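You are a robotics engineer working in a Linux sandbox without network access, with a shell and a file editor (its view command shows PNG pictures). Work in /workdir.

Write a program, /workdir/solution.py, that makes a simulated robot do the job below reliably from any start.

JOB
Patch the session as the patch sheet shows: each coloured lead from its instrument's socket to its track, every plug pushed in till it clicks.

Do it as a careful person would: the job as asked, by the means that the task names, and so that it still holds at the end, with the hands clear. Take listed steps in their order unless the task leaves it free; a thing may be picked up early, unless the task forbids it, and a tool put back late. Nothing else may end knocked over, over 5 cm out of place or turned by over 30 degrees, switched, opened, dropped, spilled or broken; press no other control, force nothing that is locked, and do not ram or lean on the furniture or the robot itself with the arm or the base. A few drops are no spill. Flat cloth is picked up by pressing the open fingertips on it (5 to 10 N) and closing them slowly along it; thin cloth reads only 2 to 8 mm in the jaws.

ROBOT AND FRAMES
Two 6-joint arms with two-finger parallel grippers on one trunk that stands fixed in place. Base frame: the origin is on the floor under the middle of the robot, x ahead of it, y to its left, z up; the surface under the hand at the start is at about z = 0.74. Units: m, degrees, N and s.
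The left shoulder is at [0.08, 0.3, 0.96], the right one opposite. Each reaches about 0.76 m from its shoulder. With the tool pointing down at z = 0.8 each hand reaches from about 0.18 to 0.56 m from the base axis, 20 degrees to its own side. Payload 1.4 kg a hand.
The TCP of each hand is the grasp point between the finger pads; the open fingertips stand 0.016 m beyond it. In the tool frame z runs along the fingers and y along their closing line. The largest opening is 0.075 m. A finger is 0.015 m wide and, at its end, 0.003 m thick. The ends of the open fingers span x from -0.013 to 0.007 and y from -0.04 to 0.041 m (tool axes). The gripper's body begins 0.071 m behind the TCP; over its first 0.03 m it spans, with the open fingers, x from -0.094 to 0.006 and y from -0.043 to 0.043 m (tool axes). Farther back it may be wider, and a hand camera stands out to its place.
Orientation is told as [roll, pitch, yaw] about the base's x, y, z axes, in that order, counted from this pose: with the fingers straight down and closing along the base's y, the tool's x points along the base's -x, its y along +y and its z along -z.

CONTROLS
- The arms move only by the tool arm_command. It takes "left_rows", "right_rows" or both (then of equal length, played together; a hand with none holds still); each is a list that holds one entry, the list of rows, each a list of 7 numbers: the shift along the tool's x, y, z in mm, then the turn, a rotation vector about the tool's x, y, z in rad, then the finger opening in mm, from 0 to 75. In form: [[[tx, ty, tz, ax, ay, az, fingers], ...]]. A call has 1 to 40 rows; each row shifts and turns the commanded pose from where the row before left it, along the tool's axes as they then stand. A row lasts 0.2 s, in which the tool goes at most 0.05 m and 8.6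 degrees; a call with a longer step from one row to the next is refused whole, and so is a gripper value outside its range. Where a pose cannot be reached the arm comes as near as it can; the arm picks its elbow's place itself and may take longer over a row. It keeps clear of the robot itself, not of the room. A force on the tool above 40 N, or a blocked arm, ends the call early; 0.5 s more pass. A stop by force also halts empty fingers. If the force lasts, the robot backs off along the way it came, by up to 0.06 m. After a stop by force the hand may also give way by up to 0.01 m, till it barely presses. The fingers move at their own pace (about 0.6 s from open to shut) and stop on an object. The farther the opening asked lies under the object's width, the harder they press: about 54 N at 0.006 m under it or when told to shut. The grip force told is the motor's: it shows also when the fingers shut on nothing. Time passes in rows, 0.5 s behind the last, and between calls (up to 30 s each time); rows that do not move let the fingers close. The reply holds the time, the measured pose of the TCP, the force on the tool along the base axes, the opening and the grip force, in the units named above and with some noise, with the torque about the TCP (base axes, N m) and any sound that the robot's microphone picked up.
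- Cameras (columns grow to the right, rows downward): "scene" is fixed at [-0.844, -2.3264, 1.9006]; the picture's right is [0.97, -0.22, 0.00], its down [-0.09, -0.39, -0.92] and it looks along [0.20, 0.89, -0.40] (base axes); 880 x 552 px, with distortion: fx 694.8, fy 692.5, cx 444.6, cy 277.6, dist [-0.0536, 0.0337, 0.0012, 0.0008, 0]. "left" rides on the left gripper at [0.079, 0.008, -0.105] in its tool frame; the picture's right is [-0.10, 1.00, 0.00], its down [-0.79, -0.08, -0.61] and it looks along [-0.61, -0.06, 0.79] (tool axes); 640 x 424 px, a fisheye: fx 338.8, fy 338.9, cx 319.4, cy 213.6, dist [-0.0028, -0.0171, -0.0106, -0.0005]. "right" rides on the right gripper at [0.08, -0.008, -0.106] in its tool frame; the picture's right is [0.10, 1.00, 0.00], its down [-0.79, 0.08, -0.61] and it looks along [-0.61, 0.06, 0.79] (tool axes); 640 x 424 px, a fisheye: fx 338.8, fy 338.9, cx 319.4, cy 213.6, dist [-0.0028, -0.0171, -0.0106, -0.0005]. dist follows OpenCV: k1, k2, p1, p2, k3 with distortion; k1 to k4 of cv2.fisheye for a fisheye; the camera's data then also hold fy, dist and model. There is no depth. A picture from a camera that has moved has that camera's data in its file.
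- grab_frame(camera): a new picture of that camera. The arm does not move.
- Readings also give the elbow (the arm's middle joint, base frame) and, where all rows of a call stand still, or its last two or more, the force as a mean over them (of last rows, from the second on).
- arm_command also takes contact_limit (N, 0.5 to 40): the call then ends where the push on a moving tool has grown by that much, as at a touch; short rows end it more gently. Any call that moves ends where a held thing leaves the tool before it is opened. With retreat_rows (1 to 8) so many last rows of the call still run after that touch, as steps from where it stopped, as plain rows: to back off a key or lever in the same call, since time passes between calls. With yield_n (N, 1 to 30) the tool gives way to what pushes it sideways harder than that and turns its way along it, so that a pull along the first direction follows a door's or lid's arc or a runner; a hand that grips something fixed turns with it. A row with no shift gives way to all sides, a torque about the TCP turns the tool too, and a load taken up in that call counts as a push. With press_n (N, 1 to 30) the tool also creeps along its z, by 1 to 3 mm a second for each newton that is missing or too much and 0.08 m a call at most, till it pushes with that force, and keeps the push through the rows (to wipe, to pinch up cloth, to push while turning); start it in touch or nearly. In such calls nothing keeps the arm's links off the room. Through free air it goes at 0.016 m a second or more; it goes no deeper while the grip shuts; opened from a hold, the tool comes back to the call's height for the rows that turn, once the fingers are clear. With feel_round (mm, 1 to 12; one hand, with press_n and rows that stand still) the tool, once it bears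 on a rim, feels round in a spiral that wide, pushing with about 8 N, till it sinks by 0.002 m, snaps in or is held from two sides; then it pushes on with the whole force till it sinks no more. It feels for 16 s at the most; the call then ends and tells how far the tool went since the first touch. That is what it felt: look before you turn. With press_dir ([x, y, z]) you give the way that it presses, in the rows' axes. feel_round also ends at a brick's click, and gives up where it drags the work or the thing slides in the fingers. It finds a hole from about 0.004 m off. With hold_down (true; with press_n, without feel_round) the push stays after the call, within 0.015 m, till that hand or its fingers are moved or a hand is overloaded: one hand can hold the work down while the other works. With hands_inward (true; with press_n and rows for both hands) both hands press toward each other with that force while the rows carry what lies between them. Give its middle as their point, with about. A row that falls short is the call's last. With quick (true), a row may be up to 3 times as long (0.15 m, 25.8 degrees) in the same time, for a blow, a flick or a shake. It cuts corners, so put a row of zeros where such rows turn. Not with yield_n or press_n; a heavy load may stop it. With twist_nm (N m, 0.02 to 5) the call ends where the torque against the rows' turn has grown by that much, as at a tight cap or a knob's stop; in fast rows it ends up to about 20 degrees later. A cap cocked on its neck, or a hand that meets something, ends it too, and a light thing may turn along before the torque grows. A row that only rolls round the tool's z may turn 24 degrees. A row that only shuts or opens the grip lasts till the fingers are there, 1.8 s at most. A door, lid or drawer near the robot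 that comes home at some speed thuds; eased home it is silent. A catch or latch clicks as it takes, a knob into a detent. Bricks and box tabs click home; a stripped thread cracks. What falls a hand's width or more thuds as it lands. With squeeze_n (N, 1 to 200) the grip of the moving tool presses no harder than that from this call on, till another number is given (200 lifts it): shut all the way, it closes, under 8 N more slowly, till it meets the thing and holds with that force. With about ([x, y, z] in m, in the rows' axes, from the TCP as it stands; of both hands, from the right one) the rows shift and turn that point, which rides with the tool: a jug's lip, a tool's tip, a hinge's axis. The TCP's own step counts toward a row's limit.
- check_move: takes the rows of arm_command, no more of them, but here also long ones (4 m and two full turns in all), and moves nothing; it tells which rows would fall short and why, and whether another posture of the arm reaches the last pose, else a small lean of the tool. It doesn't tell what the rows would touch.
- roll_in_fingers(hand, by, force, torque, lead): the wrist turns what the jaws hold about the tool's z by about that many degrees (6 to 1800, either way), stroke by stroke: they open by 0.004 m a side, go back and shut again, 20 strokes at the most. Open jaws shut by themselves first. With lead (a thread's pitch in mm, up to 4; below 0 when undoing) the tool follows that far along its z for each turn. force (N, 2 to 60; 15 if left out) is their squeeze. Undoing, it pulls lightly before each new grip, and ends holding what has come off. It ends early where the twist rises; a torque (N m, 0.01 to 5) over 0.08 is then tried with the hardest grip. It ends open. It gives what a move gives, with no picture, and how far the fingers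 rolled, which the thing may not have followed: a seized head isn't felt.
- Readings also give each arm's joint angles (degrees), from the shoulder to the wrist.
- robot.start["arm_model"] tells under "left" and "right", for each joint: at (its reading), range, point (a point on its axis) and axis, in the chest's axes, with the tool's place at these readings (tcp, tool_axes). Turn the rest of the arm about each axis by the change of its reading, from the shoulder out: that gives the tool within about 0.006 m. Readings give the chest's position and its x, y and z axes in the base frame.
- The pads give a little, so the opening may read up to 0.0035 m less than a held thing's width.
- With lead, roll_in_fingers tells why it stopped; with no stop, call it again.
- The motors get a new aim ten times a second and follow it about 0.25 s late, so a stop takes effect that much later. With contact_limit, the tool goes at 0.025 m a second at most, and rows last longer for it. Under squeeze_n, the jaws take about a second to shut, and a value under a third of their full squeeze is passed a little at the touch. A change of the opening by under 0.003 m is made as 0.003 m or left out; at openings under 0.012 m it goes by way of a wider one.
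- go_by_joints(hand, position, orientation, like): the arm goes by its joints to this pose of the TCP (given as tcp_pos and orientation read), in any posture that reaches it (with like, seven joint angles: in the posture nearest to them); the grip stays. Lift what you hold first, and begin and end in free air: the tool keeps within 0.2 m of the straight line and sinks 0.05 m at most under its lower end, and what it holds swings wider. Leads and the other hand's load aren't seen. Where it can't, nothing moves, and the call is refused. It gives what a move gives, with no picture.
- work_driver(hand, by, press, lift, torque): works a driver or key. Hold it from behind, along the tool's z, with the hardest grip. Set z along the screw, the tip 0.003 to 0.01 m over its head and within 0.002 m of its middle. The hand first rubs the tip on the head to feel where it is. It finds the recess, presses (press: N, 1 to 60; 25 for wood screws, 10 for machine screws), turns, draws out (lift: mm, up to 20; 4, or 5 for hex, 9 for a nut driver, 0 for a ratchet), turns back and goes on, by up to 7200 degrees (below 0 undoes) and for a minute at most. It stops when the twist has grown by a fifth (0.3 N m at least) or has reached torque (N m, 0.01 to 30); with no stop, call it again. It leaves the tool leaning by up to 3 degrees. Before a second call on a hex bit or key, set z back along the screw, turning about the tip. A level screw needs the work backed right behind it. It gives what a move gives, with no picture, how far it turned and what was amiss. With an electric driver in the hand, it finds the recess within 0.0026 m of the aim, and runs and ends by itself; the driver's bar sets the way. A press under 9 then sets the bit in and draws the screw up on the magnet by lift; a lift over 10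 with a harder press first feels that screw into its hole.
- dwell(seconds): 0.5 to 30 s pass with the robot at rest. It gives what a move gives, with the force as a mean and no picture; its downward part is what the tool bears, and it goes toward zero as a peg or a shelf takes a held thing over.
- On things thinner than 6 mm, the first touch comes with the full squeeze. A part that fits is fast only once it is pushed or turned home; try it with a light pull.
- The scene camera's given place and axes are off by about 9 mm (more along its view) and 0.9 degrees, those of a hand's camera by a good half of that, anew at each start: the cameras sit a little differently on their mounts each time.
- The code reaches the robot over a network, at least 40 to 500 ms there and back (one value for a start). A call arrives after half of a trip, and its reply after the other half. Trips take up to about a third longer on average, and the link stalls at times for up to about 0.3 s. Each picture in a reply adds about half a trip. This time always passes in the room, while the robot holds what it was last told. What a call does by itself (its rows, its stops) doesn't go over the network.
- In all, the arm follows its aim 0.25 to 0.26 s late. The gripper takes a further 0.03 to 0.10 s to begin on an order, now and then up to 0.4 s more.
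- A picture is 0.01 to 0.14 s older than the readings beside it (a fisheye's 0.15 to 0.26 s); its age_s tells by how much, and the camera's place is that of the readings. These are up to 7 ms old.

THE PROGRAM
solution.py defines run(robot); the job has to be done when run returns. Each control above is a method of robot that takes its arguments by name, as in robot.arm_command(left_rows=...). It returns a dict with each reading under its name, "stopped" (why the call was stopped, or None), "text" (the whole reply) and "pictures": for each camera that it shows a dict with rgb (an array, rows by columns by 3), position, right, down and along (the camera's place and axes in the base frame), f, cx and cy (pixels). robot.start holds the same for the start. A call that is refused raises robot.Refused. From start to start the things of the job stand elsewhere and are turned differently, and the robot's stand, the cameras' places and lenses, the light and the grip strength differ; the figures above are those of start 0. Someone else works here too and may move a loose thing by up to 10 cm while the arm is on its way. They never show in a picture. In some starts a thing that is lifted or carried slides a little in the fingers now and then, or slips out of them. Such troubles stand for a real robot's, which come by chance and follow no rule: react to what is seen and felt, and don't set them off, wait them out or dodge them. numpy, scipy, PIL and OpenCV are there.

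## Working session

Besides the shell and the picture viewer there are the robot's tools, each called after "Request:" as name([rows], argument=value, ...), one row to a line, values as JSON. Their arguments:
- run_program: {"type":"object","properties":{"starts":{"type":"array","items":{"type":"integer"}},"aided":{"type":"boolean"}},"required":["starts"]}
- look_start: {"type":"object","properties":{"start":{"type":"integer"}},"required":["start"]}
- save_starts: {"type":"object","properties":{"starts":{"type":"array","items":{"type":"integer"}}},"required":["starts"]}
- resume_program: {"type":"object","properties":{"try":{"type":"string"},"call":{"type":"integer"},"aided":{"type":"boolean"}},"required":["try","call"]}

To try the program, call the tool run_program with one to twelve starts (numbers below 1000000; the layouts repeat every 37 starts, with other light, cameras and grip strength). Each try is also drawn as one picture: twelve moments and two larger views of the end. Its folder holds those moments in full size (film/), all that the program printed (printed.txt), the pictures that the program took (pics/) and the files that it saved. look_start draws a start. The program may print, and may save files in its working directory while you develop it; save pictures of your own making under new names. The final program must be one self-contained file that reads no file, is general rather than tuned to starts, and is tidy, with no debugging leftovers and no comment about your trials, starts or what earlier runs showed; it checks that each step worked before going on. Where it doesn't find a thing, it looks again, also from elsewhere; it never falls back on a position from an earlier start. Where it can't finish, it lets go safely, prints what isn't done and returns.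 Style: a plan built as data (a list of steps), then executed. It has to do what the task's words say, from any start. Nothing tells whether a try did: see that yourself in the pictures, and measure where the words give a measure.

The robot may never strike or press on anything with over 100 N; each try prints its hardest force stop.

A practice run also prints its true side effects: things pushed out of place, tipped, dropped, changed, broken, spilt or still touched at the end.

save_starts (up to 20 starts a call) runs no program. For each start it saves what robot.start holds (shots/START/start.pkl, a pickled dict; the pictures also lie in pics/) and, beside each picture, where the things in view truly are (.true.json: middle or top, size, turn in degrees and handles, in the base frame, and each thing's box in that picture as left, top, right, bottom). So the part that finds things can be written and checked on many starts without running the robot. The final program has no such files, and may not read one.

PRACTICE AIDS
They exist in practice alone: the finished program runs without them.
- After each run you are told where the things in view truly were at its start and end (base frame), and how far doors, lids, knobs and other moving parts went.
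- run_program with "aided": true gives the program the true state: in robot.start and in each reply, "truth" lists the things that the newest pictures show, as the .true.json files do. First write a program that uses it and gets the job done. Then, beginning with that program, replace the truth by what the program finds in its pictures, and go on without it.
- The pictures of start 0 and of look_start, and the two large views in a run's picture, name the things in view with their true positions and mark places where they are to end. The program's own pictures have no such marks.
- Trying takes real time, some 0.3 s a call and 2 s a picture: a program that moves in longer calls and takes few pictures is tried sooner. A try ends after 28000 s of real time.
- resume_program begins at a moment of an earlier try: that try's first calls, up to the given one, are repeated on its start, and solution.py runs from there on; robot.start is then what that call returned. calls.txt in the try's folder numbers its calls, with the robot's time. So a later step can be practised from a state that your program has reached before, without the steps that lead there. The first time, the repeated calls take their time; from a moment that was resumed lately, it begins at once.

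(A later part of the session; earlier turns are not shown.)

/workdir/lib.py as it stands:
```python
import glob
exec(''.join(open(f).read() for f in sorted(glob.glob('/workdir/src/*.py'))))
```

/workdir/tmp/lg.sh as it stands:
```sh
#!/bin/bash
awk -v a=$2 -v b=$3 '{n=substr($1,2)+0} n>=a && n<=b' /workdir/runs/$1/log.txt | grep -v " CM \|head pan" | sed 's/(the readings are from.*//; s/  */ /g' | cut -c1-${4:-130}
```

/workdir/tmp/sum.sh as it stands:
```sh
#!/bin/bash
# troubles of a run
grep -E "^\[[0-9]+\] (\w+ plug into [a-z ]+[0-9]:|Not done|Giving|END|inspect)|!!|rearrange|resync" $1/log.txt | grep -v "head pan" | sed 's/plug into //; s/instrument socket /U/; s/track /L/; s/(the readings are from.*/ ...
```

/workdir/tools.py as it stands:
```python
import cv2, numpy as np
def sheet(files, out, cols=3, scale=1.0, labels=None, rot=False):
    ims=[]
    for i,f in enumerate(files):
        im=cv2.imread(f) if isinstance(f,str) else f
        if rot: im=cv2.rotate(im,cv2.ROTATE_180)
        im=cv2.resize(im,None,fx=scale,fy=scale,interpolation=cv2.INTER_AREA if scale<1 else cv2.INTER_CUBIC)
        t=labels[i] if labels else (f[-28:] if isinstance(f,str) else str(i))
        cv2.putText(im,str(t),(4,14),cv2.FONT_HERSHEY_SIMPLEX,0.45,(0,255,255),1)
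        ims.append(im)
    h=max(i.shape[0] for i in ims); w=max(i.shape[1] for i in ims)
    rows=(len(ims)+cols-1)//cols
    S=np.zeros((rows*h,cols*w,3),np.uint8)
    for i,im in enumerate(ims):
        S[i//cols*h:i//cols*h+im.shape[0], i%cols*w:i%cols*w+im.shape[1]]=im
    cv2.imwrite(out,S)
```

```bash
cd /workdir && cat src/50_bench.py src/25_plugs.py src/30_chain.py
```

```text
# ---------------------------------------------------------------- getting to know the workplace

class Bench:
    """Both hands, and what their cameras show of the bay and the leads."""

    # Tool poses: x, y, z, lean and yaw in the base frame to look for the bay; with roll, in its frame, to survey it.
    SEARCH = [(0.31, -0.22, 0.97, 28, 0), (0.30, -0.10, 0.97, 35, 10), (0.33, -0.32, 0.95, 25, -10),
              (0.40, -0.20, 0.98, 25, 0), (0.33, 0.0, 0.97, 35, 20), (0.30, -0.42, 0.97, 35, -10)]
    SURVEY = {"right": [(-0.10, 0.0, 0.17, 30, 0, 0), (-0.09, 0.15, 0.13, 25, -25, 0), (-0.08, 0.12, 0.08, 36, 0, -15),
                        (-0.12, 0.0, 0.12, 15, 0, 0), (-0.09, -0.02, 0.10, 45, 40, 0), (-0.08, -0.10, 0.08, 36, 0, 15),
                        (-0.09, -0.15, 0.13, 35, 25, 0), (-0.08, -0.14, 0.09, 28, -15, -15),
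                        (-0.12, 0.0, 0.14, -5, 0, 0)],
              "left": [(-0.12, 0.20, 0.19, 25, -30, 0), (-0.09, 0.15, 0.13, 35, -25, 0), (-0.08, 0.15, 0.09, 36, 0, -10),
                       (-0.10, 0.18, 0.12, 20, -50, 0), (-0.08, 0.23, 0.10, 35, -45, 15),
                       (-0.10, 0.10, 0.10, 30, -20, -20), (-0.08, 0.14, 0.11, 48, -35, 0),
                       (-0.13, 0.17, 0.13, 5, -15, 0)]}

    def __init__(self, robot):
        self.left, self.right = Hand(robot, "left"), Hand(robot, "right")
        self.panel = Panel()
        self.bay = np.eye(4)
        self.seated = {}
        self.loose = {colour: [] for colour in TINTS}

    def other(self, hand):
        return self.left if hand is self.right else self.right

    def use(self, hand):
        self.other(hand).rest()
        return hand

    def mouth(self, socket, bay=None):
        return (self.bay if bay is None else bay) @ shift(*SOCKETS[socket])

    def along(self, plug):
        """A plug's y in the bay's frame."""
        return (inv(self.bay) @ plug)[1, 3]

    def seated_plugs(self, colour=None):
        return [self.mouth(socket) @ shift(SHAFT - TIP) for socket, c in self.seated.items() if colour in (None, c)]

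    def loose_plugs(self, but=None):
        plugs = [plug for plugs in self.loose.values() for plug in plugs]
        return [plug for plug in plugs if but is None or norm(plug[:3, 3] - but[:3, 3]) > 0.009]

    def spans(self, but):
        """The stretches along the bay that the other leads take up."""
        leads = [[self.along(plug) for plug in self.loose[c] + self.seated_plugs(c)] for c in TINTS if c != but]
        return [(min(places), max(places)) for places in leads if places]

    def room(self, pose, opening, plugs=()):
        """How far the hand at a pose is from the bay, from the seated plugs and from any others."""
        points = apply(pose, hand_points(opening))
        near = [plug for plug in [*self.seated_plugs(), *plugs] if norm(plug[:3, 3] - pose[:3, 3]) < 0.2]
        return min([gap_to_bay(points, self.bay).min()] + [gap_to_plug(points, plug).min() for plug in near])

    # The bay

    def study(self):
        """Finds the bay and learns from it how far each arm's readings are from the truth."""
        for _ in range(3):
            self.panel, self.bay = Panel(), np.eye(4)
            self.find_bay()
            if not self.survey(self.right):
                continue
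            self.panel.learn(self.right.sightings)
            if self.survey(self.left) and self.front_view().sees_bay and norm(self.bay[:2, 3]) < 0.006:
                return
        raise Trouble("the patch bay cannot be measured")

    def find_bay(self):
        hand = self.use(self.right)
        for x, y, z, lean, yaw in self.SEARCH:
            hand.travel(hand.footing(hand.flaws) @ frame(tool_rotation(lean, yaw), (x, y, z)))
            view = hand.look()
            view.pose = view.read
            bay = self.panel.search(view)
            if bay is not None:
                for each in (self.left, self.right):
                    each.stand = inv(placed(*bay[:2, 3], MAT_HEIGHT, heading(bay)))
                    each.flaws[:4], each.sightings = 0, []
                self.sight(hand, view, bay)
                return
        raise Trouble("the patch bay is not in sight")

    def sight(self, hand, view, bay):
        self.panel.survey(view, bay)
        hand.sightings.append(view)
        return hand.calibrate()

    def survey(self, hand):
        """Looks at the bay from many sides; tells whether the pictures agree with each other."""
        self.use(hand)
        misfits = []
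        for x, y, z, lean, yaw, roll in self.SURVEY[hand.side]:
            pose = frame(tool_rotation(lean, yaw, roll), (x, y, z))
            if not hand.reaches(pose):
                continue
            hand.go(pose, opening=75 if lean <= 20 else 40)
            view = hand.look()
            bay = self.panel.track(view, self.bay, 0.014, 1) if hand.sightings else None
            if bay is None:
                view.pose = view.read
                bay = self.panel.search(view)
            if bay is not None:
                misfits = self.sight(hand, view, bay)
        print(hand.side, np.round(misfits, 1), (hand.flaws / hand.FLAW_SIZES).round(1), len(hand.fingertips))  # dbg
        if len(misfits) < 3 or max(misfits) > 20:
            return False
        x, y = np.meshgrid(np.arange(-0.12, -0.02, 0.01), np.arange(-0.2, 0.2, 0.01))
        colours = []
        for view in hand.sightings:
            hand.place(view)
            pixels = view.project(np.stack([x, y, 0 * x], -1))
            colours += list(sample(view.rgb, pixels)[view.inside(pixels)])
        colours = np.array(colours, float)
        hand.mat = np.median(colours[colours.sum(1) > np.median(colours.sum(1))], 0)
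        return True

    def picture(self, hand):
        """A new picture; the bay's pose follows it if it shows the panel."""
        view = hand.look()
        self.note_bay(view, self.panel.track(view, self.bay, 0.012))
        return view

    def note_bay(self, view, bay):
        view.sees_bay = bay is not None
        if view.sees_bay:
            self.bay = placed(*bay[:2, 3], 0, heading(bay))
        view.bay = bay if view.sees_bay else self.bay

    def front_view(self, y=0.0):
        hand = self.use(self.right)
        hand.travel(self.bay @ frame(tool_rotation(30), (-0.09, y, 0.17)), opening=75)
        return self.picture(hand)

    def check_bay(self):
        """Makes sure of where the bay stands."""
        for y in (0.0, -0.1, 0.1):
            view = self.front_view(y)
            if not view.sees_bay:
                self.note_bay(view, self.panel.regain(view, self.bay))
            if view.sees_bay:
                return
        raise Trouble("the patch bay is not in sight")

    # The leads

    def overhead(self, x, y, hand=None):
        """A picture from above of a place in the bay's frame, or None if no hand gets there."""
        place = apply(self.bay, (x, y, 0))
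        hands = sorted((self.right, self.left), key=lambda h: abs(h.bearing(place)) - 25 * (not h.resting) - 90 * (h is hand))
        for lean, hand, turned in itertools.product((8, 18, 28), hands, (False, True)):
            rotation = tool_rotation(lean, hand.bearing(place) if turned else heading(self.bay))
            pose = frame(rotation, place - rotation @ (hand.mount[:3, 3] + 0.29 * np.array([-0.34, 0, 0.94])))
            if hand.reaches(pose) and self.room(pose, 0) > 0.015:
                self.use(hand).travel(pose, opening=0)
                return self.picture(hand)
        return None

    def tinted(self, view, colour):
        """Where a picture has a lead's colour, leaving out its seated plugs."""
        image = likeness(view.rgb, view.mat, colour)
        for plug in self.seated_plugs(colour):
            for point in apply(plug, np.outer(np.arange(-0.016, 0.02, 0.004), (1, 0, 0))):
                radius = 0.009 * view.focal[0] / norm(point - view.pose[:3, 3])
                cv2.circle(image, tuple(int(round(c)) for c in view.project(point)), int(radius + 1), 0, -1)
        return image

    def wanted(self, colour):
        return 2 - len(self.seated_plugs(colour))

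    def note_plugs(self, view, colour):
        """Adds the plugs of a colour that lie in a picture to those known; gives the ones seen."""
        seen = [plug for _, plug in lying_plugs(view, self.tinted(view, colour))][:self.wanted(colour)]
        known = [old for old in self.loose[colour] if all(norm(old[:3, 3] - new[:3, 3]) > 0.02 for new in seen)]
        self.loose[colour] = (seen + known)[:self.wanted(colour)]
        return seen

    def overview(self):
        for y in (0.38, 0.2, 0.02, -0.14, -0.33):
            view = self.overhead(-0.05, y)
            for colour in TINTS if view else ():
                self.note_plugs(view, colour)
        print("overview", {c: [fmt(p) for p in plugs] for c, plugs in self.loose.items()})  # dbg

    def find(self, colour):
        """Looks afresh for a lead's loose plugs, first where they were; gives the pictures taken."""
        known = self.loose[colour] or self.seated_plugs(colour)
        x, y, _ = apply(inv(self.bay), np.mean([plug[:3, 3] for plug in known], 0)) if known else (0, 0, 0)
        x = min(x, 0.0 if abs(y) > BAY_HALF_WIDTH else -0.06)
        sweep = [(ahead, side) for ahead in (-0.07, -0.16, 0.05) for side in np.arange(-0.48, 0.5, 0.12)
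                 if ahead < 0 or abs(side) > BAY_HALF_WIDTH]
        spots = [(x, y), (x - 0.03, y + 0.09), (x - 0.03, y - 0.09)]
        spots += sorted(sweep, key=lambda spot: math.hypot(3 * (spot[0] + 0.07), spot[1] - y))
        self.loose[colour], views = [], []
        for spot in spots:
            view = self.overhead(*spot)
            if view is None:
                continue
            views.append(view)
            for other in TINTS:
                if self.wanted(other) and (other == colour or len(views) == 1):
                    self.note_plugs(view, other)
            if len(self.loose[colour]) >= (self.wanted(colour) if len(views) < 5 else 1):
                break
        print("  found", colour, len(views), [fmt(p) for p in self.loose[colour]])  # dbg
        if not self.loose[colour]:
            raise Trouble(f"no loose {colour} plug is in sight")
        return views

    def examine(self, hand, colour, plug, views):
        """A plug's exact pose, from a close picture; the earlier ones tell whether it lies flat on the mat."""
        view = self.picture(hand)
        close = [(view, self.tinted(view, colour))]
        guess = [*plug[:3, 3], math.radians(heading(plug)), -math.asin(plug[2, 0])]
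        level, score = fit_plug(close, guess, [0.004, 0.004, 0, 0.1, 0])
        sights = [(v, self.tinted(v, colour)) for v in views]
        above = max(sights, key=lambda sight: outline_score(*sight, plug[None, :3, 3], plug[None, :3, 0], 0.002)[0])
        free, both = fit_plug(close + [above], guess, [0.004, 0.004, 0.004, 0.1, 0.1])
        print("  examine", round(score, 2), (level - guess)[:2] * 1000, "free", round(both, 2), (free - guess)[:3] * 1000, np.degrees(free[3:]))  # dbg
        if max(score, both) < 0.3:
            raise Trouble(f"the {colour} plug is not where it was")
        if abs(free[4]) > 0.1:
            return plug_pose(free)
        if not -0.0055 < free[2] - guess[2] < 0.003:
            level, _ = fit_plug(close, [*free[:4], 0], [0.002, 0.002, 0, 0.05, 0])
        return plug_pose(level)

    def depth_in(self, colour, socket, view):
        """How deep a plug of some colour is in a socket, or None if the picture shows none there."""
        mouth = self.mouth(socket, view.bay)
        guess = [*apply(mouth, (0.022 - TIP, 0, 0)), math.radians(heading(mouth)), 0]
        fit, score = fit_plug([(view, likeness(view.rgb, view.mat, colour))], guess, [0.006, 0.001, 0.0006, 0.02, 0.02])
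        depth = apply(inv(mouth), fit[:3])[0] + TIP
        print("  depth_in", colour, socket, view.sees_bay, round(score, 2), round(depth * 1000, 1))  # dbg
        return depth if score > 0.25 and depth > 0.006 else None


# ---------------------------------------------------------------- plugs
# A plug's pose has its origin in the middle of the barrel and its x toward the tip.

BARREL_RADIUS, RIM_RADIUS, BARREL_HALF, TIP, TAIL, SHAFT = 0.0067, 0.0071, 0.013, 0.047, 0.023, 0.029
# Against the mat's colour: the lowest and highest hue, and the usual strength.
TINTS = {"red": (-20, 14, 0.9), "orange": (15, 39, 0.7), "yellow": (41, 76, 0.75), "green": (120, 162, 0.63),
         "blue": (205, 241, 0.78), "purple": (242, 280, 0.67), "white": (180, 255, 0.17)}


def ramp(value, low, high):
    return np.clip((value - low) / (high - low), 0, 1)


def tint(rgb, mat):
    """Hue, colour strength and lightness against the mat's colour."""
    red, green, blue = np.moveaxis((rgb + np.float32(8)) / (np.float32(mat) + 8), -1, 0)
    light = (red + green + blue) / 3
    a, b = (2 * red - green - blue) / 2.45, (green - blue) / 1.414
    return np.degrees(np.arctan2(b, a)), np.hypot(a, b) / light, light


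def likeness(rgb, mat, colour):
    """How much each pixel has of a lead's colour; about 1 on the lead itself."""
    hue, strength, light = tint(cv2.GaussianBlur(rgb.astype(np.float32), (0, 0), 0.6), mat)
    low, high, usual = TINTS[colour]
    suits = ramp((high - low) / 2 - np.abs(wrapped(hue - (low + high) / 2)), -4, 4)
    if colour == "white":
        around = cv2.medianBlur(np.uint8(np.clip(light * 120, 1, 255)), 91) / np.float32(120)
        suits = suits * ramp(strength, 0.42, 0.3) * ramp(light / around, 0.7, 1.05)
    return (suits * np.minimum(strength / usual, 1.2) * ramp(light, 0.03, 0.12)).astype(np.float32)


def directions(yaw, pitch):
    return np.stack([np.cos(yaw) * np.cos(pitch), np.sin(yaw) * np.cos(pitch), -np.sin(pitch)], -1)


def outline_score(view, image, places, axes, margin):
    """For each plug (place, axis): colour just inside its outline less colour just outside it."""
    sight = places - view.pose[:3, 3]
    side = np.cross(axes, sight)
    side /= norm(side, axis=1)[:, None]
    over = np.cross(axes, side) * np.where((sight * axes).sum(1) > 0, 1, -1)[:, None]
    sight /= norm(sight, axis=1)[:, None]
    lengthwise = np.cross(sight, side)
    r, h = BARREL_RADIUS, BARREL_HALF
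    # Each point: along the axis, sideways, over; then its outward direction: sideways, lengthwise.
    edge = [(t, s * r, 0, s, 0) for t in np.linspace(-h + 0.002, h - 0.002, 6) for s in (1, -1)]
    edge += [(t, s * w, 0, s, 0) for t, w in ((-0.019, 0.0034), (-0.023, 0.0026)) for s in (1, -1)]
    edge += [(h, r * math.sin(a), r * math.cos(a), 0, 1) for a in (-0.8, -0.5, -0.2, 0.2, 0.5, 0.8)]
    edge += [(-h, r * math.sin(a), -r * math.cos(a), 0.5 * a, -0.9) for a in (-1.0, 1.0)]
    edge = np.array(edge)
    points = places[:, None] + np.einsum("kj,njd->nkd", edge[:, :3], np.stack([axes, side, over], 1))
    outward = np.einsum("kj,njd->nkd", edge[:, 3:], np.stack([side, lengthwise], 1)) * margin
    pixels = view.project(np.concatenate([points - outward, points + outward], 1))
    values = sample(image, pixels) * view.inside(pixels)
    inner, outer = np.split(values, 2, axis=1)
    return (inner - outer).mean(1) * view.inside(pixels).all(1)


def fit_plug(sights, guess, spread):
    """The (x, y, z, yaw, pitch) near a guess whose outline suits the pictures best, and how well."""
    random = np.random.default_rng(0)
    middle, shape = np.array(guess, float), np.diag(spread)
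    for margin in (0.002, 0.002, 0.0015, 0.0015, 0.0012, 0.001, 0.001, 0.001, 0.001):
        tries = middle + random.standard_normal((300, 5)) @ shape
        axes = directions(tries[:, 3], tries[:, 4])
        scores = np.mean([outline_score(v, image, tries[:, :3], axes, margin) for v, image in sights], 0)
        drift = (((tries - guess) / np.maximum(spread, 1e-9)) ** 2).sum(1)
        best = np.argsort(0.003 * drift - scores)[:30]
        shape = np.linalg.qr((tries[best] - middle) / math.sqrt(len(best)), mode="r")
        middle = tries[best].mean(0)
    return middle, scores[best].mean()


def plug_pose(fit):
    return frame(turn([0, 0, fit[3]]) @ turn([0, fit[4], 0]), fit[:3])


def slide_of(view, plug):
    """How far a held plug has slid, in its own axes, as the rim of its rear end shows; zero if it has not."""
    lab = cv2.cvtColor(cv2.GaussianBlur(view.rgb / np.float32(255), (0, 0), 0.7), cv2.COLOR_RGB2Lab)
    angles, rear = np.radians(np.arange(0, 360, 7.5)), np.array([-BARREL_HALF, 0, 0])
    rim = np.c_[0 * angles, np.cos(angles), np.sin(angles)]
    sight = rear - apply(inv(plug), view.pose[:3, 3])
    ahead, aside, up = (a.reshape(-1, 1) for a in np.meshgrid(*[np.linspace(-most, most, count) for most, count in
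                                                                ((0.015, 11), (0.0008, 5), (0.008, 41))]))
    away, across = ahead * sight / sight[0], aside * (0, 1, 0) + up * (0, 0, 1)
    slides = away + across
    inner, outer = (sample(lab, view.project(apply(plug, slides[:, None] + rear + rim * radius)))
                    for radius in (RIM_RADIUS - 0.0004, RIM_RADIUS + 0.0004))
    scores = np.sqrt(norm(inner - outer, axis=2)).mean(1)
    unmoved = (np.abs(ahead[:, 0]) < 0.007) & (np.abs(up[:, 0]) < 0.001)
    print("  slide", slides[scores.argmax()] * 1000, round(float(scores.max()), 2), round(float(scores[unmoved].max()), 2))  # dbg
    if scores.max() < 1.08 * scores[unmoved].max():
        return np.zeros(3)
    return (0.7 * away + across)[scores > 0.96 * scores.max()].mean(0) * (1, 0, 1)


def behind_bay(view, places):
    """Whether the bay hides these places from the camera, or stands on them."""
    eye, ends = apply(inv(view.bay), view.pose[:3, 3]), apply(inv(view.bay), places)
    path = eye + (ends[:, None] - eye) * np.linspace(0, 1, 40)[:, None]
    return ((path[..., 0] > -0.004) & (np.abs(path[..., 1]) < BAY_HALF_WIDTH + 0.003)).any(1)


def lying_plugs(view, image, height=BARREL_RADIUS):
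    """The plugs of one colour that lie in a picture, as (score, pose), the likeliest first."""
    thickness = cv2.distanceTransform(np.uint8(image > 0.5), cv2.DIST_L2, 5)
    rows, columns = local_maxima(cv2.GaussianBlur(thickness, (0, 0), 1.5), 2.0, 9)
    rays = view.rays(np.c_[columns, rows]) @ view.pose[:3, :3].T
    ranges = (height - view.pose[2, 3]) / np.minimum(rays[:, 2], -1e-3)
    radii = thickness[rows, columns] * ranges / view.focal[0]
    places = view.pose[:3, 3] + rays * ranges[:, None]
    places = places[(ranges < 0.45) & (radii > 0.004) & (radii < 0.012) & ~behind_bay(view, places)]
    yaw, slide = (a.ravel() for a in np.meshgrid(np.radians(np.arange(0, 360, 10)), np.linspace(-0.012, 0.012, 7)))
    axes, found = directions(yaw, 0 * yaw), []
    for place in places[:30]:
        tries = place + axes * slide[:, None]
        scores = outline_score(view, image, tries, axes, 0.002)
        for sense in (1, -1):
            best = np.argmax(scores * (sense * np.cos(yaw - yaw[scores.argmax()]) > 0))
            if scores[best] > 0.25:
                fit, score = fit_plug([(view, image)], [*tries[best], yaw[best], 0], [0.003, 0.003, 0, 0.15, 0])
                found.append((score, plug_pose(fit)))
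    plugs = []
    for score, pose in sorted(found, key=lambda item: -item[0]):
        whole = view.inside(view.project(apply(pose, [[0.028, 0, 0], [-0.028, 0, 0]]))).all()
        if score > 0.35 and whole and all(norm(pose[:3, 3] - other[:3, 3]) > 0.012 for _, other in plugs):
            plugs.append((score, pose))
    return plugs

# ---------------------------------------------------------------- the arms

class Chain:
    """An arm's six joints."""

    JOINTS = [0, 1, 3, 4, 5, 6]

    def __init__(self, model, chest):
        self.home = np.radians(np.array(model["at"])[self.JOINTS])
        self.limits = np.radians(np.array(model["range"])[self.JOINTS])
        self.points = np.array(model["point"])[self.JOINTS] + chest
        self.axes = np.array(model["axis"])[self.JOINTS]
        self.axes /= norm(self.axes, axis=1)[:, None]
        self.tool = frame(nearest_rotation(np.array(model["tool_axes"]).T), np.array(model["tcp"]) + chest)

    def unfold(self, joints):
        """The tool's pose, and each joint's axis and place."""
        rotation, position, axes, points = np.eye(3), np.zeros(3), np.empty((6, 3)), np.empty((6, 3))
        for i, change in enumerate(joints - self.home):
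            axes[i], points[i] = rotation @ self.axes[i], rotation @ self.points[i] + position
            rotation = rotation @ turn(self.axes[i] * change)
            position = points[i] - rotation @ self.points[i]
        return frame(rotation, position) @ self.tool, axes, points

    def forward(self, joints):
        return self.unfold(joints)[0]

    def jacobian(self, joints):
        pose, axes, points = self.unfold(joints)
        return pose, np.vstack([np.cross(axes, pose[:3, 3] - points).T, axes.T])

    def guess(self, pose):
        """Joint angles near those for a pose, with the elbow up."""
        x, y, _ = apply(pose, (-0.044, 0, -0.17)) - self.points[0]
        swing = math.atan2(y, x)
        axes = turn([0, 0, -swing]) @ pose[:3, :3]
        lean = math.atan2(axes[0, 2], -axes[2, 2])
        aside, roll = math.asin(np.clip(axes[1, 2], -1, 1)), math.atan2(-axes[1, 0], axes[1, 1])
        senses = np.sign(self.axes[[0, 4, 5], [2, 0, 2]])
        return np.array([senses[0] * swing, 0.2, 1.55, 1.4 - lean, math.pi / 2 + senses[1] * aside, senses[2] * roll])

    def solve(self, pose, joints):
        """Joint angles for a pose, starting from the given ones; None where there are none."""
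        for _ in range(30):
            reached, jacobian = self.jacobian(joints)
            error = difference(reached, pose)
            if np.abs(error).max() < 1e-5:
                return joints
            step = np.linalg.solve(jacobian.T @ jacobian + 1e-5 * np.eye(6), jacobian.T @ error)
            joints = joints + step * min(1.0, 0.5 / np.abs(step).max())
        return None

    def slack(self, joints):
        """Degrees to the nearest joint limit, or to a stretched elbow."""
        if joints is None:
            return -180.0
        low = self.limits[:, 0] + np.radians([0, 0, 20, 0, 0, 0])
        return math.degrees(min((joints - low).min(), (self.limits[:, 1] - joints).min()))
```

```bash
cd /workdir && for s in 10 12 22; do echo "== $s"; tmp/sum.sh runs/021_start$s 120 | head -50; done
```

```text
== 10
[57] green L6 rearrange right (-73, -92, 0) to (-60, -90, 0) lane None
[106]     !! stopped in row 3 (right hand): force at 47 N 
[106] green U5: the right arm stopped: stopped in row 3 (right hand): force at 47 N 
[151]     !! stopped in row 3 (left hand): force at 49 N 
[151] blue L4: the left arm stopped: stopped in row 3 (left hand): force at 49 N 
[197] blue U6: no hand gets at the plug
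[204] blue U6: no hand gets at the plug
[211] blue U6: no hand gets at the plug
[218] blue U6: no hand gets at the plug
[225] blue U6: no hand gets at the plug
[232] blue U6: no hand gets at the plug
[239] blue U6: no hand gets at the plug
[246] blue U6: no hand gets at the plug
[253] blue U6: no hand gets at the plug
[260] blue U6: no hand gets at the plug
[265] yellow L3 rearrange right (-73, 149, 1) to (-59, 70, 0) lane None
[445] orange U2 rearrange right (-90, 113, -12) to (-55, 230, 0) lane None
[452]     resync right [ -6.5 -17.3  16.  -70.5  14.5   3.7]
[454]     !! stopped in row 4 (right hand): force at 43 N 
[454] orange U2: the right arm stopped: stopped in row 4 (right hand): force at 43 N 
[464] orange U2: no hand gets at the plug
[471] orange U2: no hand gets at the plug
[478] orange U2: no hand gets at the plug
[485] orange U2: no hand gets at the plug
[492] orange U2: no hand gets at the plug
[499] orange U2: no hand gets at the plug
[506] orange U2: no hand gets at the plug
[513] orange U2: no hand gets at the plug
[520] orange U2: no hand gets at the plug
[525] white L7 rearrange right (-71, -149, -2) to (-57, -140, 0) lane None
[595]     !! stopped in row 1 (right hand): force at 40 N 
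[684] purple L8: the plug does not find its socket
[696]     !! stopped in row 3 (right hand): force at 41 N 
[696] purple L8: the right arm stopped: stopped in row 3 (right hand): force at 41 N 
[756]     !! stopped in row 1 (right hand): force at 40 N 
[757] purple L8: the plug does not find its socket
[768]     !! stopped in row 3 (right hand): force at 46 N 
[768] purple L8: the right arm stopped: stopped in row 3 (right hand): force at 46 N 
[853] inspect [Step(colour='blue', socket=5), Step(colour='orange', socket=1)]
[853] END calls 853 pics 177 bay (6, -1, 0) seated 12
[854] Not done: blue U6
[854] Not done: orange U2
== 12
[51] green L6 rearrange right (-73, -93, 0) to (-60, -91, 0) lane None
[69]     !! stopped in row 1 (right hand): force at 40 N 
[99]     !! stopped in row 3 (right hand): force at 43 N 
[99] green U5: the right arm stopped: stopped in row 3 (right hand): force at 43 N 
[178] blue U6 rearrange right (-87, 59, 6) to (-58, 61, 0) lane None
[185]     !! stopped in row 7 (right hand): force at 45 N 
[185] blue U6: the right arm stopped: stopped in row 7 (right hand): force at 45 N 
[186]     !! stopped in row 4 (right hand): force at 46 N 
[232] yellow L3 rearrange right (-72, 149, 1) to (-58, 71, 0) lane None
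[287]     !! stopped in row 1 (right hand): force at 40 N 
[288] yellow U4: the fingers did not close on the plug's barrel
[303]     !! stopped in row 1 (right hand): force at 40 N 
[378] red U1: the free hand cannot hold the bay
[476] orange L1: the plug does not find its socket
[517] orange L1: the left arm does not reach that far
[556] orange L1: the plug did not click
[595] orange L1: the plug did not click
[634] orange L1: the plug did not click
[675] orange L1: the plug did not click
[715] orange L1: the plug did not click
[755] orange L1: the plug did not click
[792] orange L1: the plug did not click
[806] orange L1: the bay is not where it was
[807]     resync left [ 14.9   3.5  17.3  29.8 -74.7  19.7]
[810]     resync left [ 14.3   4.8 -22.9 -13.8  72.3  -9.3]
[845] orange U2: the fingers did not close on the plug's barrel
[898] white L7: no hand gets at the socket
[905] white L7: no hand gets at the socket
[912] white L7: no hand gets at the socket
[919] white L7: no hand gets at the socket
[926] white L7: no hand gets at the socket
[933] white L7: no hand gets at the socket
[940] white L7: no hand gets at the socket
[947] white L7: no hand gets at the socket
[954] white L7: no hand gets at the socket
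[961] white L7: no hand gets at the socket
[1032] purple U7 rearrange right (-79, -97, 10) to (-68, -102, -4) lane None
[1048]     !! right hand out of reach, approached as far as the arm can: row 2 (row 2: the arm would meet the robot's bo
[1048] purple U7: the right arm stopped: out of reach
[1058]     !! right hand out of reach, approached as far as the arm can: row 2 (row 2: the arm would meet the robot's bo
[1058] purple U7: the right arm stopped: out of reach
[1068]     !! right hand out of reach, approached as far as the arm can: row 2 (row 2: the arm would meet the robot's bo
[1068] purple U7: the right arm stopped: out of reach
[1078]     !! right hand out of reach, approached as far as the arm can: row 2 (row 2: the arm would meet the robot's bo
[1078] purple U7: the right arm stopped: out of reach
[1079]     !! right hand out of reach, approached as far as the arm can: row 2 (row 2: the arm would meet the robot's bo
[1131] inspect [Step(colour='white', socket=14)]
[1131] END calls 1131 pics 206 bay (0, 15, -3) seated 12
[1132] Not done: orange L1
[1132] Not done: white L7
== 22
[49] green L6 rearrange right (-72, -93, 1) to (-60, -91, 0) lane None
[57]     !! stopped in row 3 (right hand): force at 40 N 
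[57] green L6: the right arm stopped: stopped in row 3 (right hand): force at 40 N 
[69]     !! right hand out of reach, approached as far as the arm can: row 2 (row 2: the arm would meet the robot's body
[69] green L6: the right arm stopped: out of reach
[76] green L6 rearrange right (-72, -49, 0) to (-60, -51, 0) lane None
[85]     !! stopped in row 1 (right hand): force at 43 N 
[93]     !! right hand out of reach, approached as far as the arm can: row 2 (row 2: the arm would meet the robot's body
[93] green L6: the right arm stopped: out of reach
[103]     !! right hand out of reach, approached as far as the arm can: row 2 (row 2: the arm would meet the robot's bod
[103] green L6: the right arm stopped: out of reach
[153]     resync right [  -2.7  -40.6    4.2 -205.9   -3.3  -95. ]
[154]     !! heard: thud
[154] green U5: the plug slipped out of the fingers
[155]     resync right [ 20.   10.  -42.7 229.3  -0.1  93.2]
[157]     !! heard: thud
[172] green U5 rearrange right (-82, -222, 155) to (-60, -21, -60) lane None
[188] green U5: no hand gets at the plug
[195] green U5: no hand gets at the plug
[202] green U5: no hand gets at the plug
[209] green U5: no hand gets at the plug
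[216] green U5: no hand gets at the plug
[223] green U5: no hand gets at the plug
[230] green U5: no hand gets at the plug
[237] green U5: no hand gets at the plug
[245]     resync right [-18.8   7.7  20.4  36.1  15.9  26.9]
[285] blue U6 rearrange right (-86, 75, 22) to (-59, 61, 0) lane None
[300]     !! right hand out of reach, approached as far as the arm can: row 2 (row 2: the arm would meet the robot's bod
[300] blue U6: the right arm stopped: out of reach
[311]     !! stopped in row 3 (right hand): force at 45 N 
[311] blue U6: the right arm stopped: stopped in row 3 (right hand): force at 45 N 
[321]     !! right hand out of reach, approached as far as the arm can: row 2 (row 2: the arm would meet the robot's bod
[321] blue U6: the right arm stopped: out of reach
[360] yellow L3 rearrange right (-71, 150, 0) to (-59, 72, 0) lane None
[548]     !! left hand out of reach, approached as far as the arm can: row 1 (row 1: the arm would meet the robot's body
[548] orange U2: the left arm stopped: out of reach
[557]     !! left hand out of reach, approached as far as the arm can: row 30 (row 30: the arm would meet the robot's bo
[557] orange U2: the left arm stopped: out of reach
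[567] orange U2: the left arm does not reach that far
[577] orange U2: the left arm does not reach that far
[587] orange U2: the left arm does not reach that far
[598]     !! left hand out of reach, approached as far as the arm can: row 1 (row 1: the arm would meet the robot's body
[598] orange U2: the left arm stopped: out of reach
[609]     !! left hand out of reach, approached as far as the arm can: row 1 (row 1: the arm would meet the robot's body
[609] orange U2: the left arm stopped: out of reach
[619] orange U2: the left arm does not reach that far
[629] orange U2: the left arm does not reach that far
[640]     !! left hand out of reach, approached as far as the arm can: row 2 (row 2: the arm would meet the robot's body
[640] orange U2: the left arm stopped: out of reach
[645] white L7 rearrange right (-70, -150, 0) to (-57, -141, 0) lane None
```

```bash
cd /workdir && tmp/lg.sh 021_start10 95 110 170; echo; tmp/lg.sh 021_start10 143 153 170; echo; tmp/lg.sh 021_start22 49 70 220
```

```text
[102] found green 1 [(-59, -36, 17)]
[102] green plug into instrument socket 5 right 40 0 opening 34 lane None (-59, -36, 17)
[104] examine 0.66 [ 0.4 -0.6] free 0.59 [ 1.2 -0. -1. ] [18. -2.7]
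[105] settle right [ 0.7 0.2 -0.9] [-0.1 0.1 0. ]
[106] !! stopped in row 3 (right hand): the force on the tool passed its limit at 47 N 
[106] green plug into instrument socket 5: the right arm stopped: stopped in row 3 (right hand): the force on the tool passed its limit at 47 N 

[147] found blue 1 [(-50, 389, 2), (-52, 433, 2)]
[147] blue plug into track 4 left 40 -12 opening 34 lane 0.05749999999999998 (-50, 389, 2)
[149] examine 0.75 [-2.6 -0.5] free 0.71 [-0.2 -0.4 -0.6] [ 3.1 -3.1]
[150] settle left [-0.7 0.5 -2. ] [ 0. 0.1 -0.1]
[151] !! stopped in row 3 (left hand): the force on the tool passed its limit at 49 N 
[151] blue plug into track 4: the left arm stopped: stopped in row 3 (left hand): the force on the tool passed its limit at 49 N 

[49] found green 1 [(-72, -49, 0), (-72, -93, 1)]
[49] green plug into track 6 rearrange right (-72, -93, 1) to (-60, -91, 0) lane None
[51] examine 0.56 [0.6 0.1] free 0.6 [ 0.1 -0.1 -0.5] [-0.1 6.7]
[52] settle right [ 0.4 -0.7 -0.1] [0. 0.1 0.3]
[55] picked 0.0129 [ 0.1 0.1 -1.8]
[57] !! stopped in row 3 (right hand): the force on the tool passed its limit at 40 N 
[57] green plug into track 6: the right arm stopped: stopped in row 3 (right hand): the force on the tool passed its limit at 40 N 
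[64] depth_in green 13 True 0.52 -26.1
[66] found green 1 [(-72, -48, 0), (-60, -92, 1)]
[66] green plug into track 6 right 40 0 opening 34 lane None (-60, -92, 1)
[68] examine 0.5 [-2.7 -0.2] free 0.56 [ 0.8 -0.1 -1.4] [-0.4 -1. ]
[69] !! right hand out of reach, approached as far as the arm can: row 2 (row 2: the arm would meet the robot's body; short by 0.011 m and 1.0 degrees)
[69] green plug into track 6: the right arm stopped: out of reach
```

```bash
cd /workdir && cat dev.py tmp/rv.py tmp/d3.py; grep -n "out of reach" runs/021_start22/log.txt | cut -c1-400 | head -3
```

```text
import pickle, sys
np.set_printoptions(precision=1,suppress=True,linewidth=200)
VIEWS=[]
class Spy:
    def __init__(s,robot): s.r=robot; s.start=robot.start; s.Refused=robot.Refused; s.n=0; s.pics=0; Spy.me=s; s.t=0
    def __getattr__(s,k):
        f=getattr(s.r,k)
        def g(**kw):
            out=f(**kw); s.n+=1; s.t=out.get('time_s',s.t)
            if k=='grab_frame': s.pics+=1
            if k=='check_move': print('    CM',out['text'][:200].replace('\n',' | '))
            if k!='check_move':
                x=[p for l in out['text'].split('\n') if not l.startswith(('left_','right_','chest','time_s','taken','head pan')) and 'joints allow' not in l for p in [l]]
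                x=[l for l in x if not l.startswith(('stops so far','heard: snap'))]
                if x: print('    !!',' | '.join(x)[:260])
            return out
        return g
_look=Hand.look
def look(self):
    v=_look(self); v.n=Spy.me.n; v.side=self.side; v.width=self.width; v.mount=self.mount
    f=sys._getframe(1); names=[]
    while f and len(names)<4: names.append(f.f_code.co_name); f=f.f_back
    v.tag='<'.join(n for n in names if n!='picture')
    v.held=getattr(getattr(Patcher,'me',None),'held',None) if getattr(getattr(Patcher,'me',None),'carrier',None) is self else None
    v.seated=dict(Patcher.me.bench.seated)
    VIEWS.append(v); return v
Hand.look=look
_init=Patcher.__init__
def init(self,bench): _init(self,bench); Patcher.me=self
Patcher.__init__=init
def fmt(p): return (round(p[0,3]*1000),round(p[1,3]*1000),round(heading(p)))
def dump(bench):
    print('END calls',Spy.me.n,'pics',Spy.me.pics,'bay',fmt(bench.bay),'seated',len(bench.seated))
    pickle.dump(dict(views=[{k:x for k,x in v.__dict__.items() if k not in('rgb','grey')} for v in VIEWS],marks=bench.panel.marks),open('out.pkl','wb'))
_out=open('log.txt','w'); _print=print
def print(*a):
    _print('[%d]'%Spy.me.n,*a,file=_out,flush=True)
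_clears=Hand.clears
def clears(self,route):
    ok=_clears(self,route)
    if not ok: print('    check_move says no')
    return ok
Hand.clears=clears
import pickle, glob, json, sys, os
sys.path.insert(0,'/workdir')
from lib import *
from tools import sheet
np.set_printoptions(precision=1,suppress=True,linewidth=200)
def load(run):
    d=sorted(glob.glob('/workdir/runs/%s*'%run),key=len)[0]
    o=pickle.load(open(d+'/out.pkl','rb'))
    files=[f for f in sorted(glob.glob(d+'/pics/*.png'),key=lambda f:int(os.path.basename(f).split('_')[0])) if not os.path.basename(f).startswith('000')]
    return d,o,files
def mk(dv,f):
    v=View.__new__(View); v.__dict__.update(dv)
    v.rgb=cv2.cvtColor(cv2.imread(f),cv2.COLOR_BGR2RGB); v.grey=cv2.cvtColor(v.rgb,cv2.COLOR_RGB2GRAY).astype(np.float32); v.file=f
    return v
exec(open('tmp/rv.py').read())
d,o,files=load(sys.argv[1])
ns=[int(a) for a in sys.argv[2:]]
ims=[];lab=[]
for dv,f in zip(o['views'],files):
    if dv['n'] in ns:
        im=cv2.imread(f); ims.append(np.uint8(255*(im/255.)**0.8));lab.append('%d %s'%(dv['n'],dv['tag']))
sheet(ims,'tmp/o.png',cols=2 if len(ims)<5 else 3,labels=lab,rot=True,scale=1 if len(ims)<5 else 0.75)
22:[69]     !! right hand out of reach, approached as far as the arm can: row 2 (row 2: the arm would meet the robot's body; short by 0.011 m and 1.0 degrees)
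23:[69] green plug into track 6: the right arm stopped: out of reach
35:[93]     !! right hand out of reach, approached as far as the arm can: row 2 (row 2: the arm would meet the robot's body; short by 0.003 m and 0.0 degrees)
```

```bash
cd /workdir && ls runs/021_start10 runs/021_start10/film | head -40; sed -n 103,108p runs/021_start10/calls.txt | cut -c1-400; cat runs/021_start10/printed.txt | tail -20 | cut -c1-300
```

```text
runs/021_start10:
calls.txt
film
film.png
log.txt
out.pkl
pics
printed.txt
solution.py

runs/021_start10/film:
00_0s.png
01_52s.png
02_114s.png
03_185s.png
04_302s.png
05_474s.png
06_765s.png
07_943s.png
08_1170s.png
09_1442s.png
10_1775s.png
11_2105s.png
103 227.2 s arm_command
104 227.3 s grab_frame
105 230.8 s arm_command
106 232.6 s arm_command
107 239.2 s arm_command
108 244.5 s arm_command
```

```bash
cd /workdir && python3 tmp/d3.py 021_start10 102 104 147 149; ls tmp | head -100; ls *.py
```

```text
a.png
b.png
c1.py
c2.py
c3.py
c4.py
c5.py
c6.py
c7.py
cal.pkl
cams0.pkl
d1.py
d2.py
d3.py
d4.py
d5.py
d6.py
d7.py
ed.py
lg.sh
o.png
rv.py
s.png
show.py
sum.sh
a1.py
a10.py
a11.py
a12.py
a2.py
a3.py
a4.py
a5.py
a6.py
a7.py
a8.py
a9.py
base.py
cam.py
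collect.py
dev.py
exp_lib.py
lib.py
main.py
solution.py
t1.py
t2.py
t3.py
t4.py
t5.py
t6.py
t7.py
tools.py
view.py
```

View /workdir/tmp/o.png

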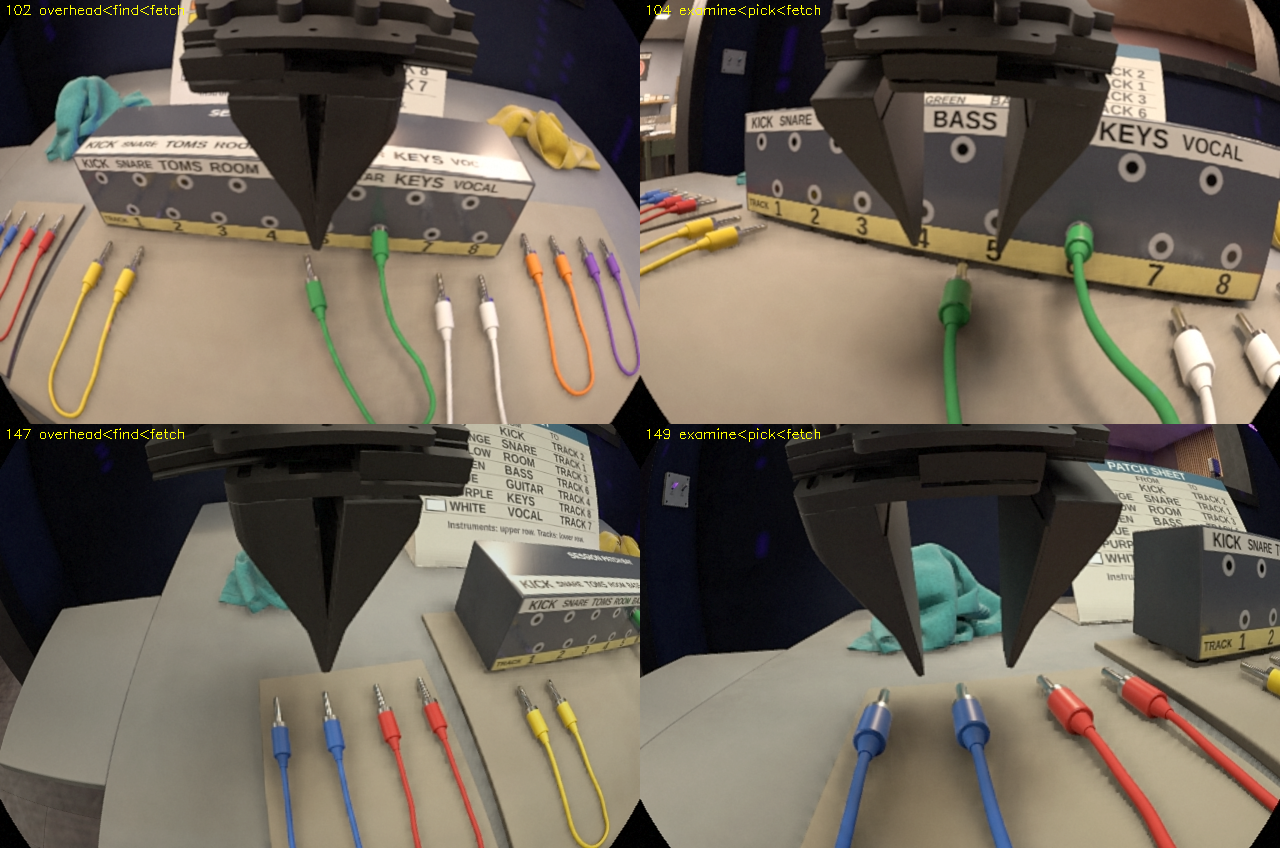

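View /workdir/runs/021_start10/film.png

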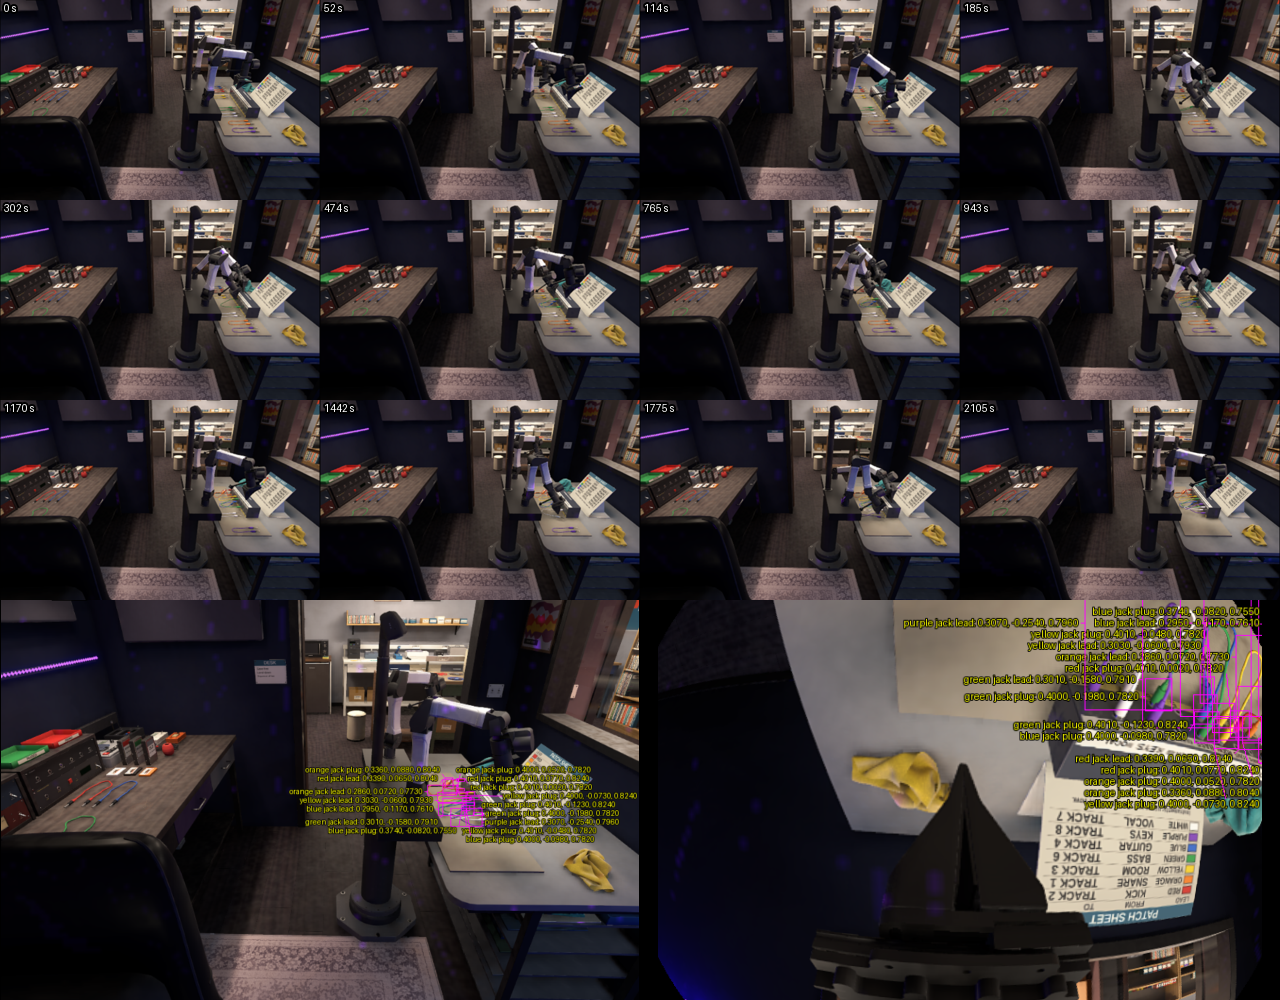

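```bash
cd /workdir && grep -h "!! stopped" runs/021_start{10,12,22,16,3,5}/log.txt | cut -c1-300 | head -8; grep -h "picked" runs/021_start10/log.txt | head -20; grep -h "picked" runs/021_start0/log.txt | head -14
```

```text
[106]     !! stopped in row 3 (right hand): the force on the tool passed its limit at 47 N (the readings are from after the stop); the commanded pose is now the measured one
[151]     !! stopped in row 3 (left hand): the force on the tool passed its limit at 49 N (the readings are from after the stop); the commanded pose is now the measured one
[454]     !! stopped in row 4 (right hand): the force on the tool passed its limit at 43 N (the readings are from after the stop); the commanded pose is now the measured one
[595]     !! stopped in row 1 (right hand): the force on the tool passed its limit at 40 N (the readings are from after the stop); the commanded pose is now the measured one
[696]     !! stopped in row 3 (right hand): the force on the tool passed its limit at 41 N (the readings are from after the stop); the commanded pose is now the measured one
[756]     !! stopped in row 1 (right hand): the force on the tool passed its limit at 40 N (the readings are from after the stop); the commanded pose is now the measured one
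[768]     !! stopped in row 3 (right hand): the force on the tool passed its limit at 46 N (the readings are from after the stop); the commanded pose is now the measured one
[69]     !! stopped in row 1 (right hand): the force on the tool passed its limit at 40 N (the readings are from after the stop); the commanded pose is now the measured one
[63]   picked 0.0132 [ 1.2 -0.8 -0.9]
[75]   picked 0.0132 [ 1.4 -1.8 -0.4]
[119]   picked 0.0132 [ 0.3 -0.9  1.3]
[165]   picked 0.0127 [ 0.1 -1.1  1. ]
[272]   picked 0.013 [-0.3  0.8 -0.3]
[284]   picked 0.0135 [ 1.7 -0.7 -0.2]
[316]   picked 0.0135 [ 2.  -1.6 -0.7]
[349]   picked 0.0135 [ 1.2 -0.6 -0.8]
[383]   picked 0.013 [ 2.  -0.2 -0.6]
[418]   picked 0.0135 [ 0.6 -0.3 -0.6]
[451]   picked 0.013 [-1.  -0.2 -1.2]
[532]   picked 0.0127 [-0.9 -0.7 -0.4]
[544]   picked 0.0135 [ 0.8 -0.1 -0. ]
[580]   picked 0.0127 [-0.4  0.2 -0.9]
[592]   picked 0.013 [-1.3 -0.1 -1.4]
[604]   picked 0.0132 [ 0.6 -0.5 -0.6]
[636]   picked 0.0127 [ 0.1 -0.  -1. ]
[710]   picked 0.0135 [ 1.   2.3 -1.4]
[781]   picked 0.0135 [ 1.9  0.3 -0.8]
[814]   picked 0.0135 [ 2.1  0.9 -1.5]
[69]   picked 0.0134 [ 1.2 -0.8 -0.7]
[104]   picked 0.0134 [ 0.7  0.2 -0.8]
[136]   picked 0.0134 [ 0.5 -0.8 -1.8]
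[178]   picked 0.0132 [ 1.3 -2.  -1. ]
[213]   picked 0.0132 [ 2.   0.7 -1.1]
[246]   picked 0.0132 [ 2.9  0.3 -1.1]
[281]   picked 0.0134 [ 0.6 -0.6 -1.2]
[315]   picked 0.0134 [-0.5 -1.5  0. ]
[359]   picked 0.0134 [ 2.2  0.5 -2. ]
[397]   picked 0.0058 [-0.9 -2.4  0.6]
[412]   picked 0.0134 [0.9 0.5 0.7]
[448]   picked 0.0132 [ 0.2 -0.8 -0. ]
[482]   picked 0.013 [ 2.6  0.3 -1.9]
[521]   picked 0.0134 [ 1.   0.6 -0. ]
```

```bash
cd /workdir && grep -h "^\[[0-9]*\] \(right\|left\) \[" runs/021_start{0,5,10,12,22,16,3}/log.txt | cut -c1-220; cat lib.py | head -30
```

```text
[21] right [2.3 1.5 2.2 3.4 1.8 2.6 1.7 1.6 3.6 2.7] [-0.6 -0.3  0.6  0.4  0.6  0.3  0.9 -0.1  1.  -1.  -0.8 -0.2 -1.7  0.1  0.5] 4
[38] left [2.5 2.3 3.3 2.9 2.  3.5 2.7 3.9] [-0.  -0.3 -1.   0.6  0.1  1.3 -2.8 -0.2 -0.5  0.1 -0.8  0.4  1.1 -0.1 -1.1] 5
[21] right [2.7 1.1 1.7 2.2 1.8 3.3 4.2 2.1 2.7 3.7] [-0.4  0.1  0.7  0.5 -1.1 -0.1 -0.3  0.2 -0.1  0.5 -0.5  0.2 -1.2  0.5  0.2] 3
[38] left [2.4 1.9 2.3 3.  1.4 2.4 2.  3.8] [ 0.1  0.1 -1.7  0.5  0.3  0.1  1.  -0.3  1.1  0.1 -0.9 -0.5  1.6 -0.2 -0.3] 5
[19] right [2.3 2.5 1.5 1.5 1.3 2.  1.5 1.1 4.1] [ 0.2 -0.3 -0.1  0.3 -0.   0.4 -1.2  0.1 -0.1  0.6 -0.2 -0.4 -0.1 -0.8  0.4] 2
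[32] left [1.8 1.9 2.6 1.9 2.4 2.8] [ 0.2 -0.2 -0.9  0.6  0.2  0.2  0.6  0.1  0.2  0.5 -0.4 -0.9  0.4  0.1 -0.7] 5
[17] right [1.9 1.3 1.4 0.8 1.1 1.  2.3 2.5] [ 0.2  0.2 -0.9  0.4 -0.6 -0.2 -1.   0.6 -0.2 -0.1 -0.8 -0.5  0.2  0.4  0.2] 2
[32] left [2.5 0.9 2.2 3.1 2.3 3.6 4.7] [ 0.2  0.2 -0.5  0.3 -0.8 -0.3 -2.8 -0.7 -0.4 -1.  -0.9  0.6 -0.2 -0.2 -0.7] 4
[17] right [2.1 1.4 2.  1.2 1.6 1.9 3.4 2.4] [ 0.4 -0.3 -0.4 -0.3  0.2 -0.3 -0.6 -0.7 -1.   0.  -0.4 -0.3  0.5 -1.3 -0. ] 4
[30] left [2.5 1.6 3.3 2.8 4.4 4.2] [ 0.1 -0.4 -0.7 -0.4  0.4 -0.1 -1.7 -0.8  0.2 -0.2 -0.8  0.3  0.5  2.  -0.5] 5
[21] right [2.  0.9 1.4 2.  1.5 2.4 1.7 1.5 2.  3.7] [-0.1  0.1 -0.1 -0.1  0.2 -0.6  0.6 -0.7  0.  -0.2 -0.8  0.  -0.1  0.4 -0.1] 2
[38] left [1.7 2.  3.7 2.1 1.9 2.5 2.9 2.7] [ 0.   0.1 -0.8  0.   0.7  1.  -1.  -0.6  0.5  0.5 -0.8 -0.2  0.3  0.1 -0.3] 5
[21] right [2.3 2.3 1.2 3.  1.8 2.6 3.3 2.  3.7 2.8] [ 0.2  0.4 -0.  -1.5 -0.1 -0.  -0.4 -0.9  0.8 -0.6 -0.6 -0.2  0.7  1.2 -1.2] 6
[38] left [3.4 1.4 3.2 3.8 1.7 4.7 4.1 4.6] [-0.1  0.2 -0.3 -1.6 -0.4 -0.6  0.1 -0.6  0.4 -1.3 -1.   0.3 -1.1  0.4  0.5] 5
import glob
exec(''.join(open(f).read() for f in sorted(glob.glob('/workdir/src/*.py'))))
```

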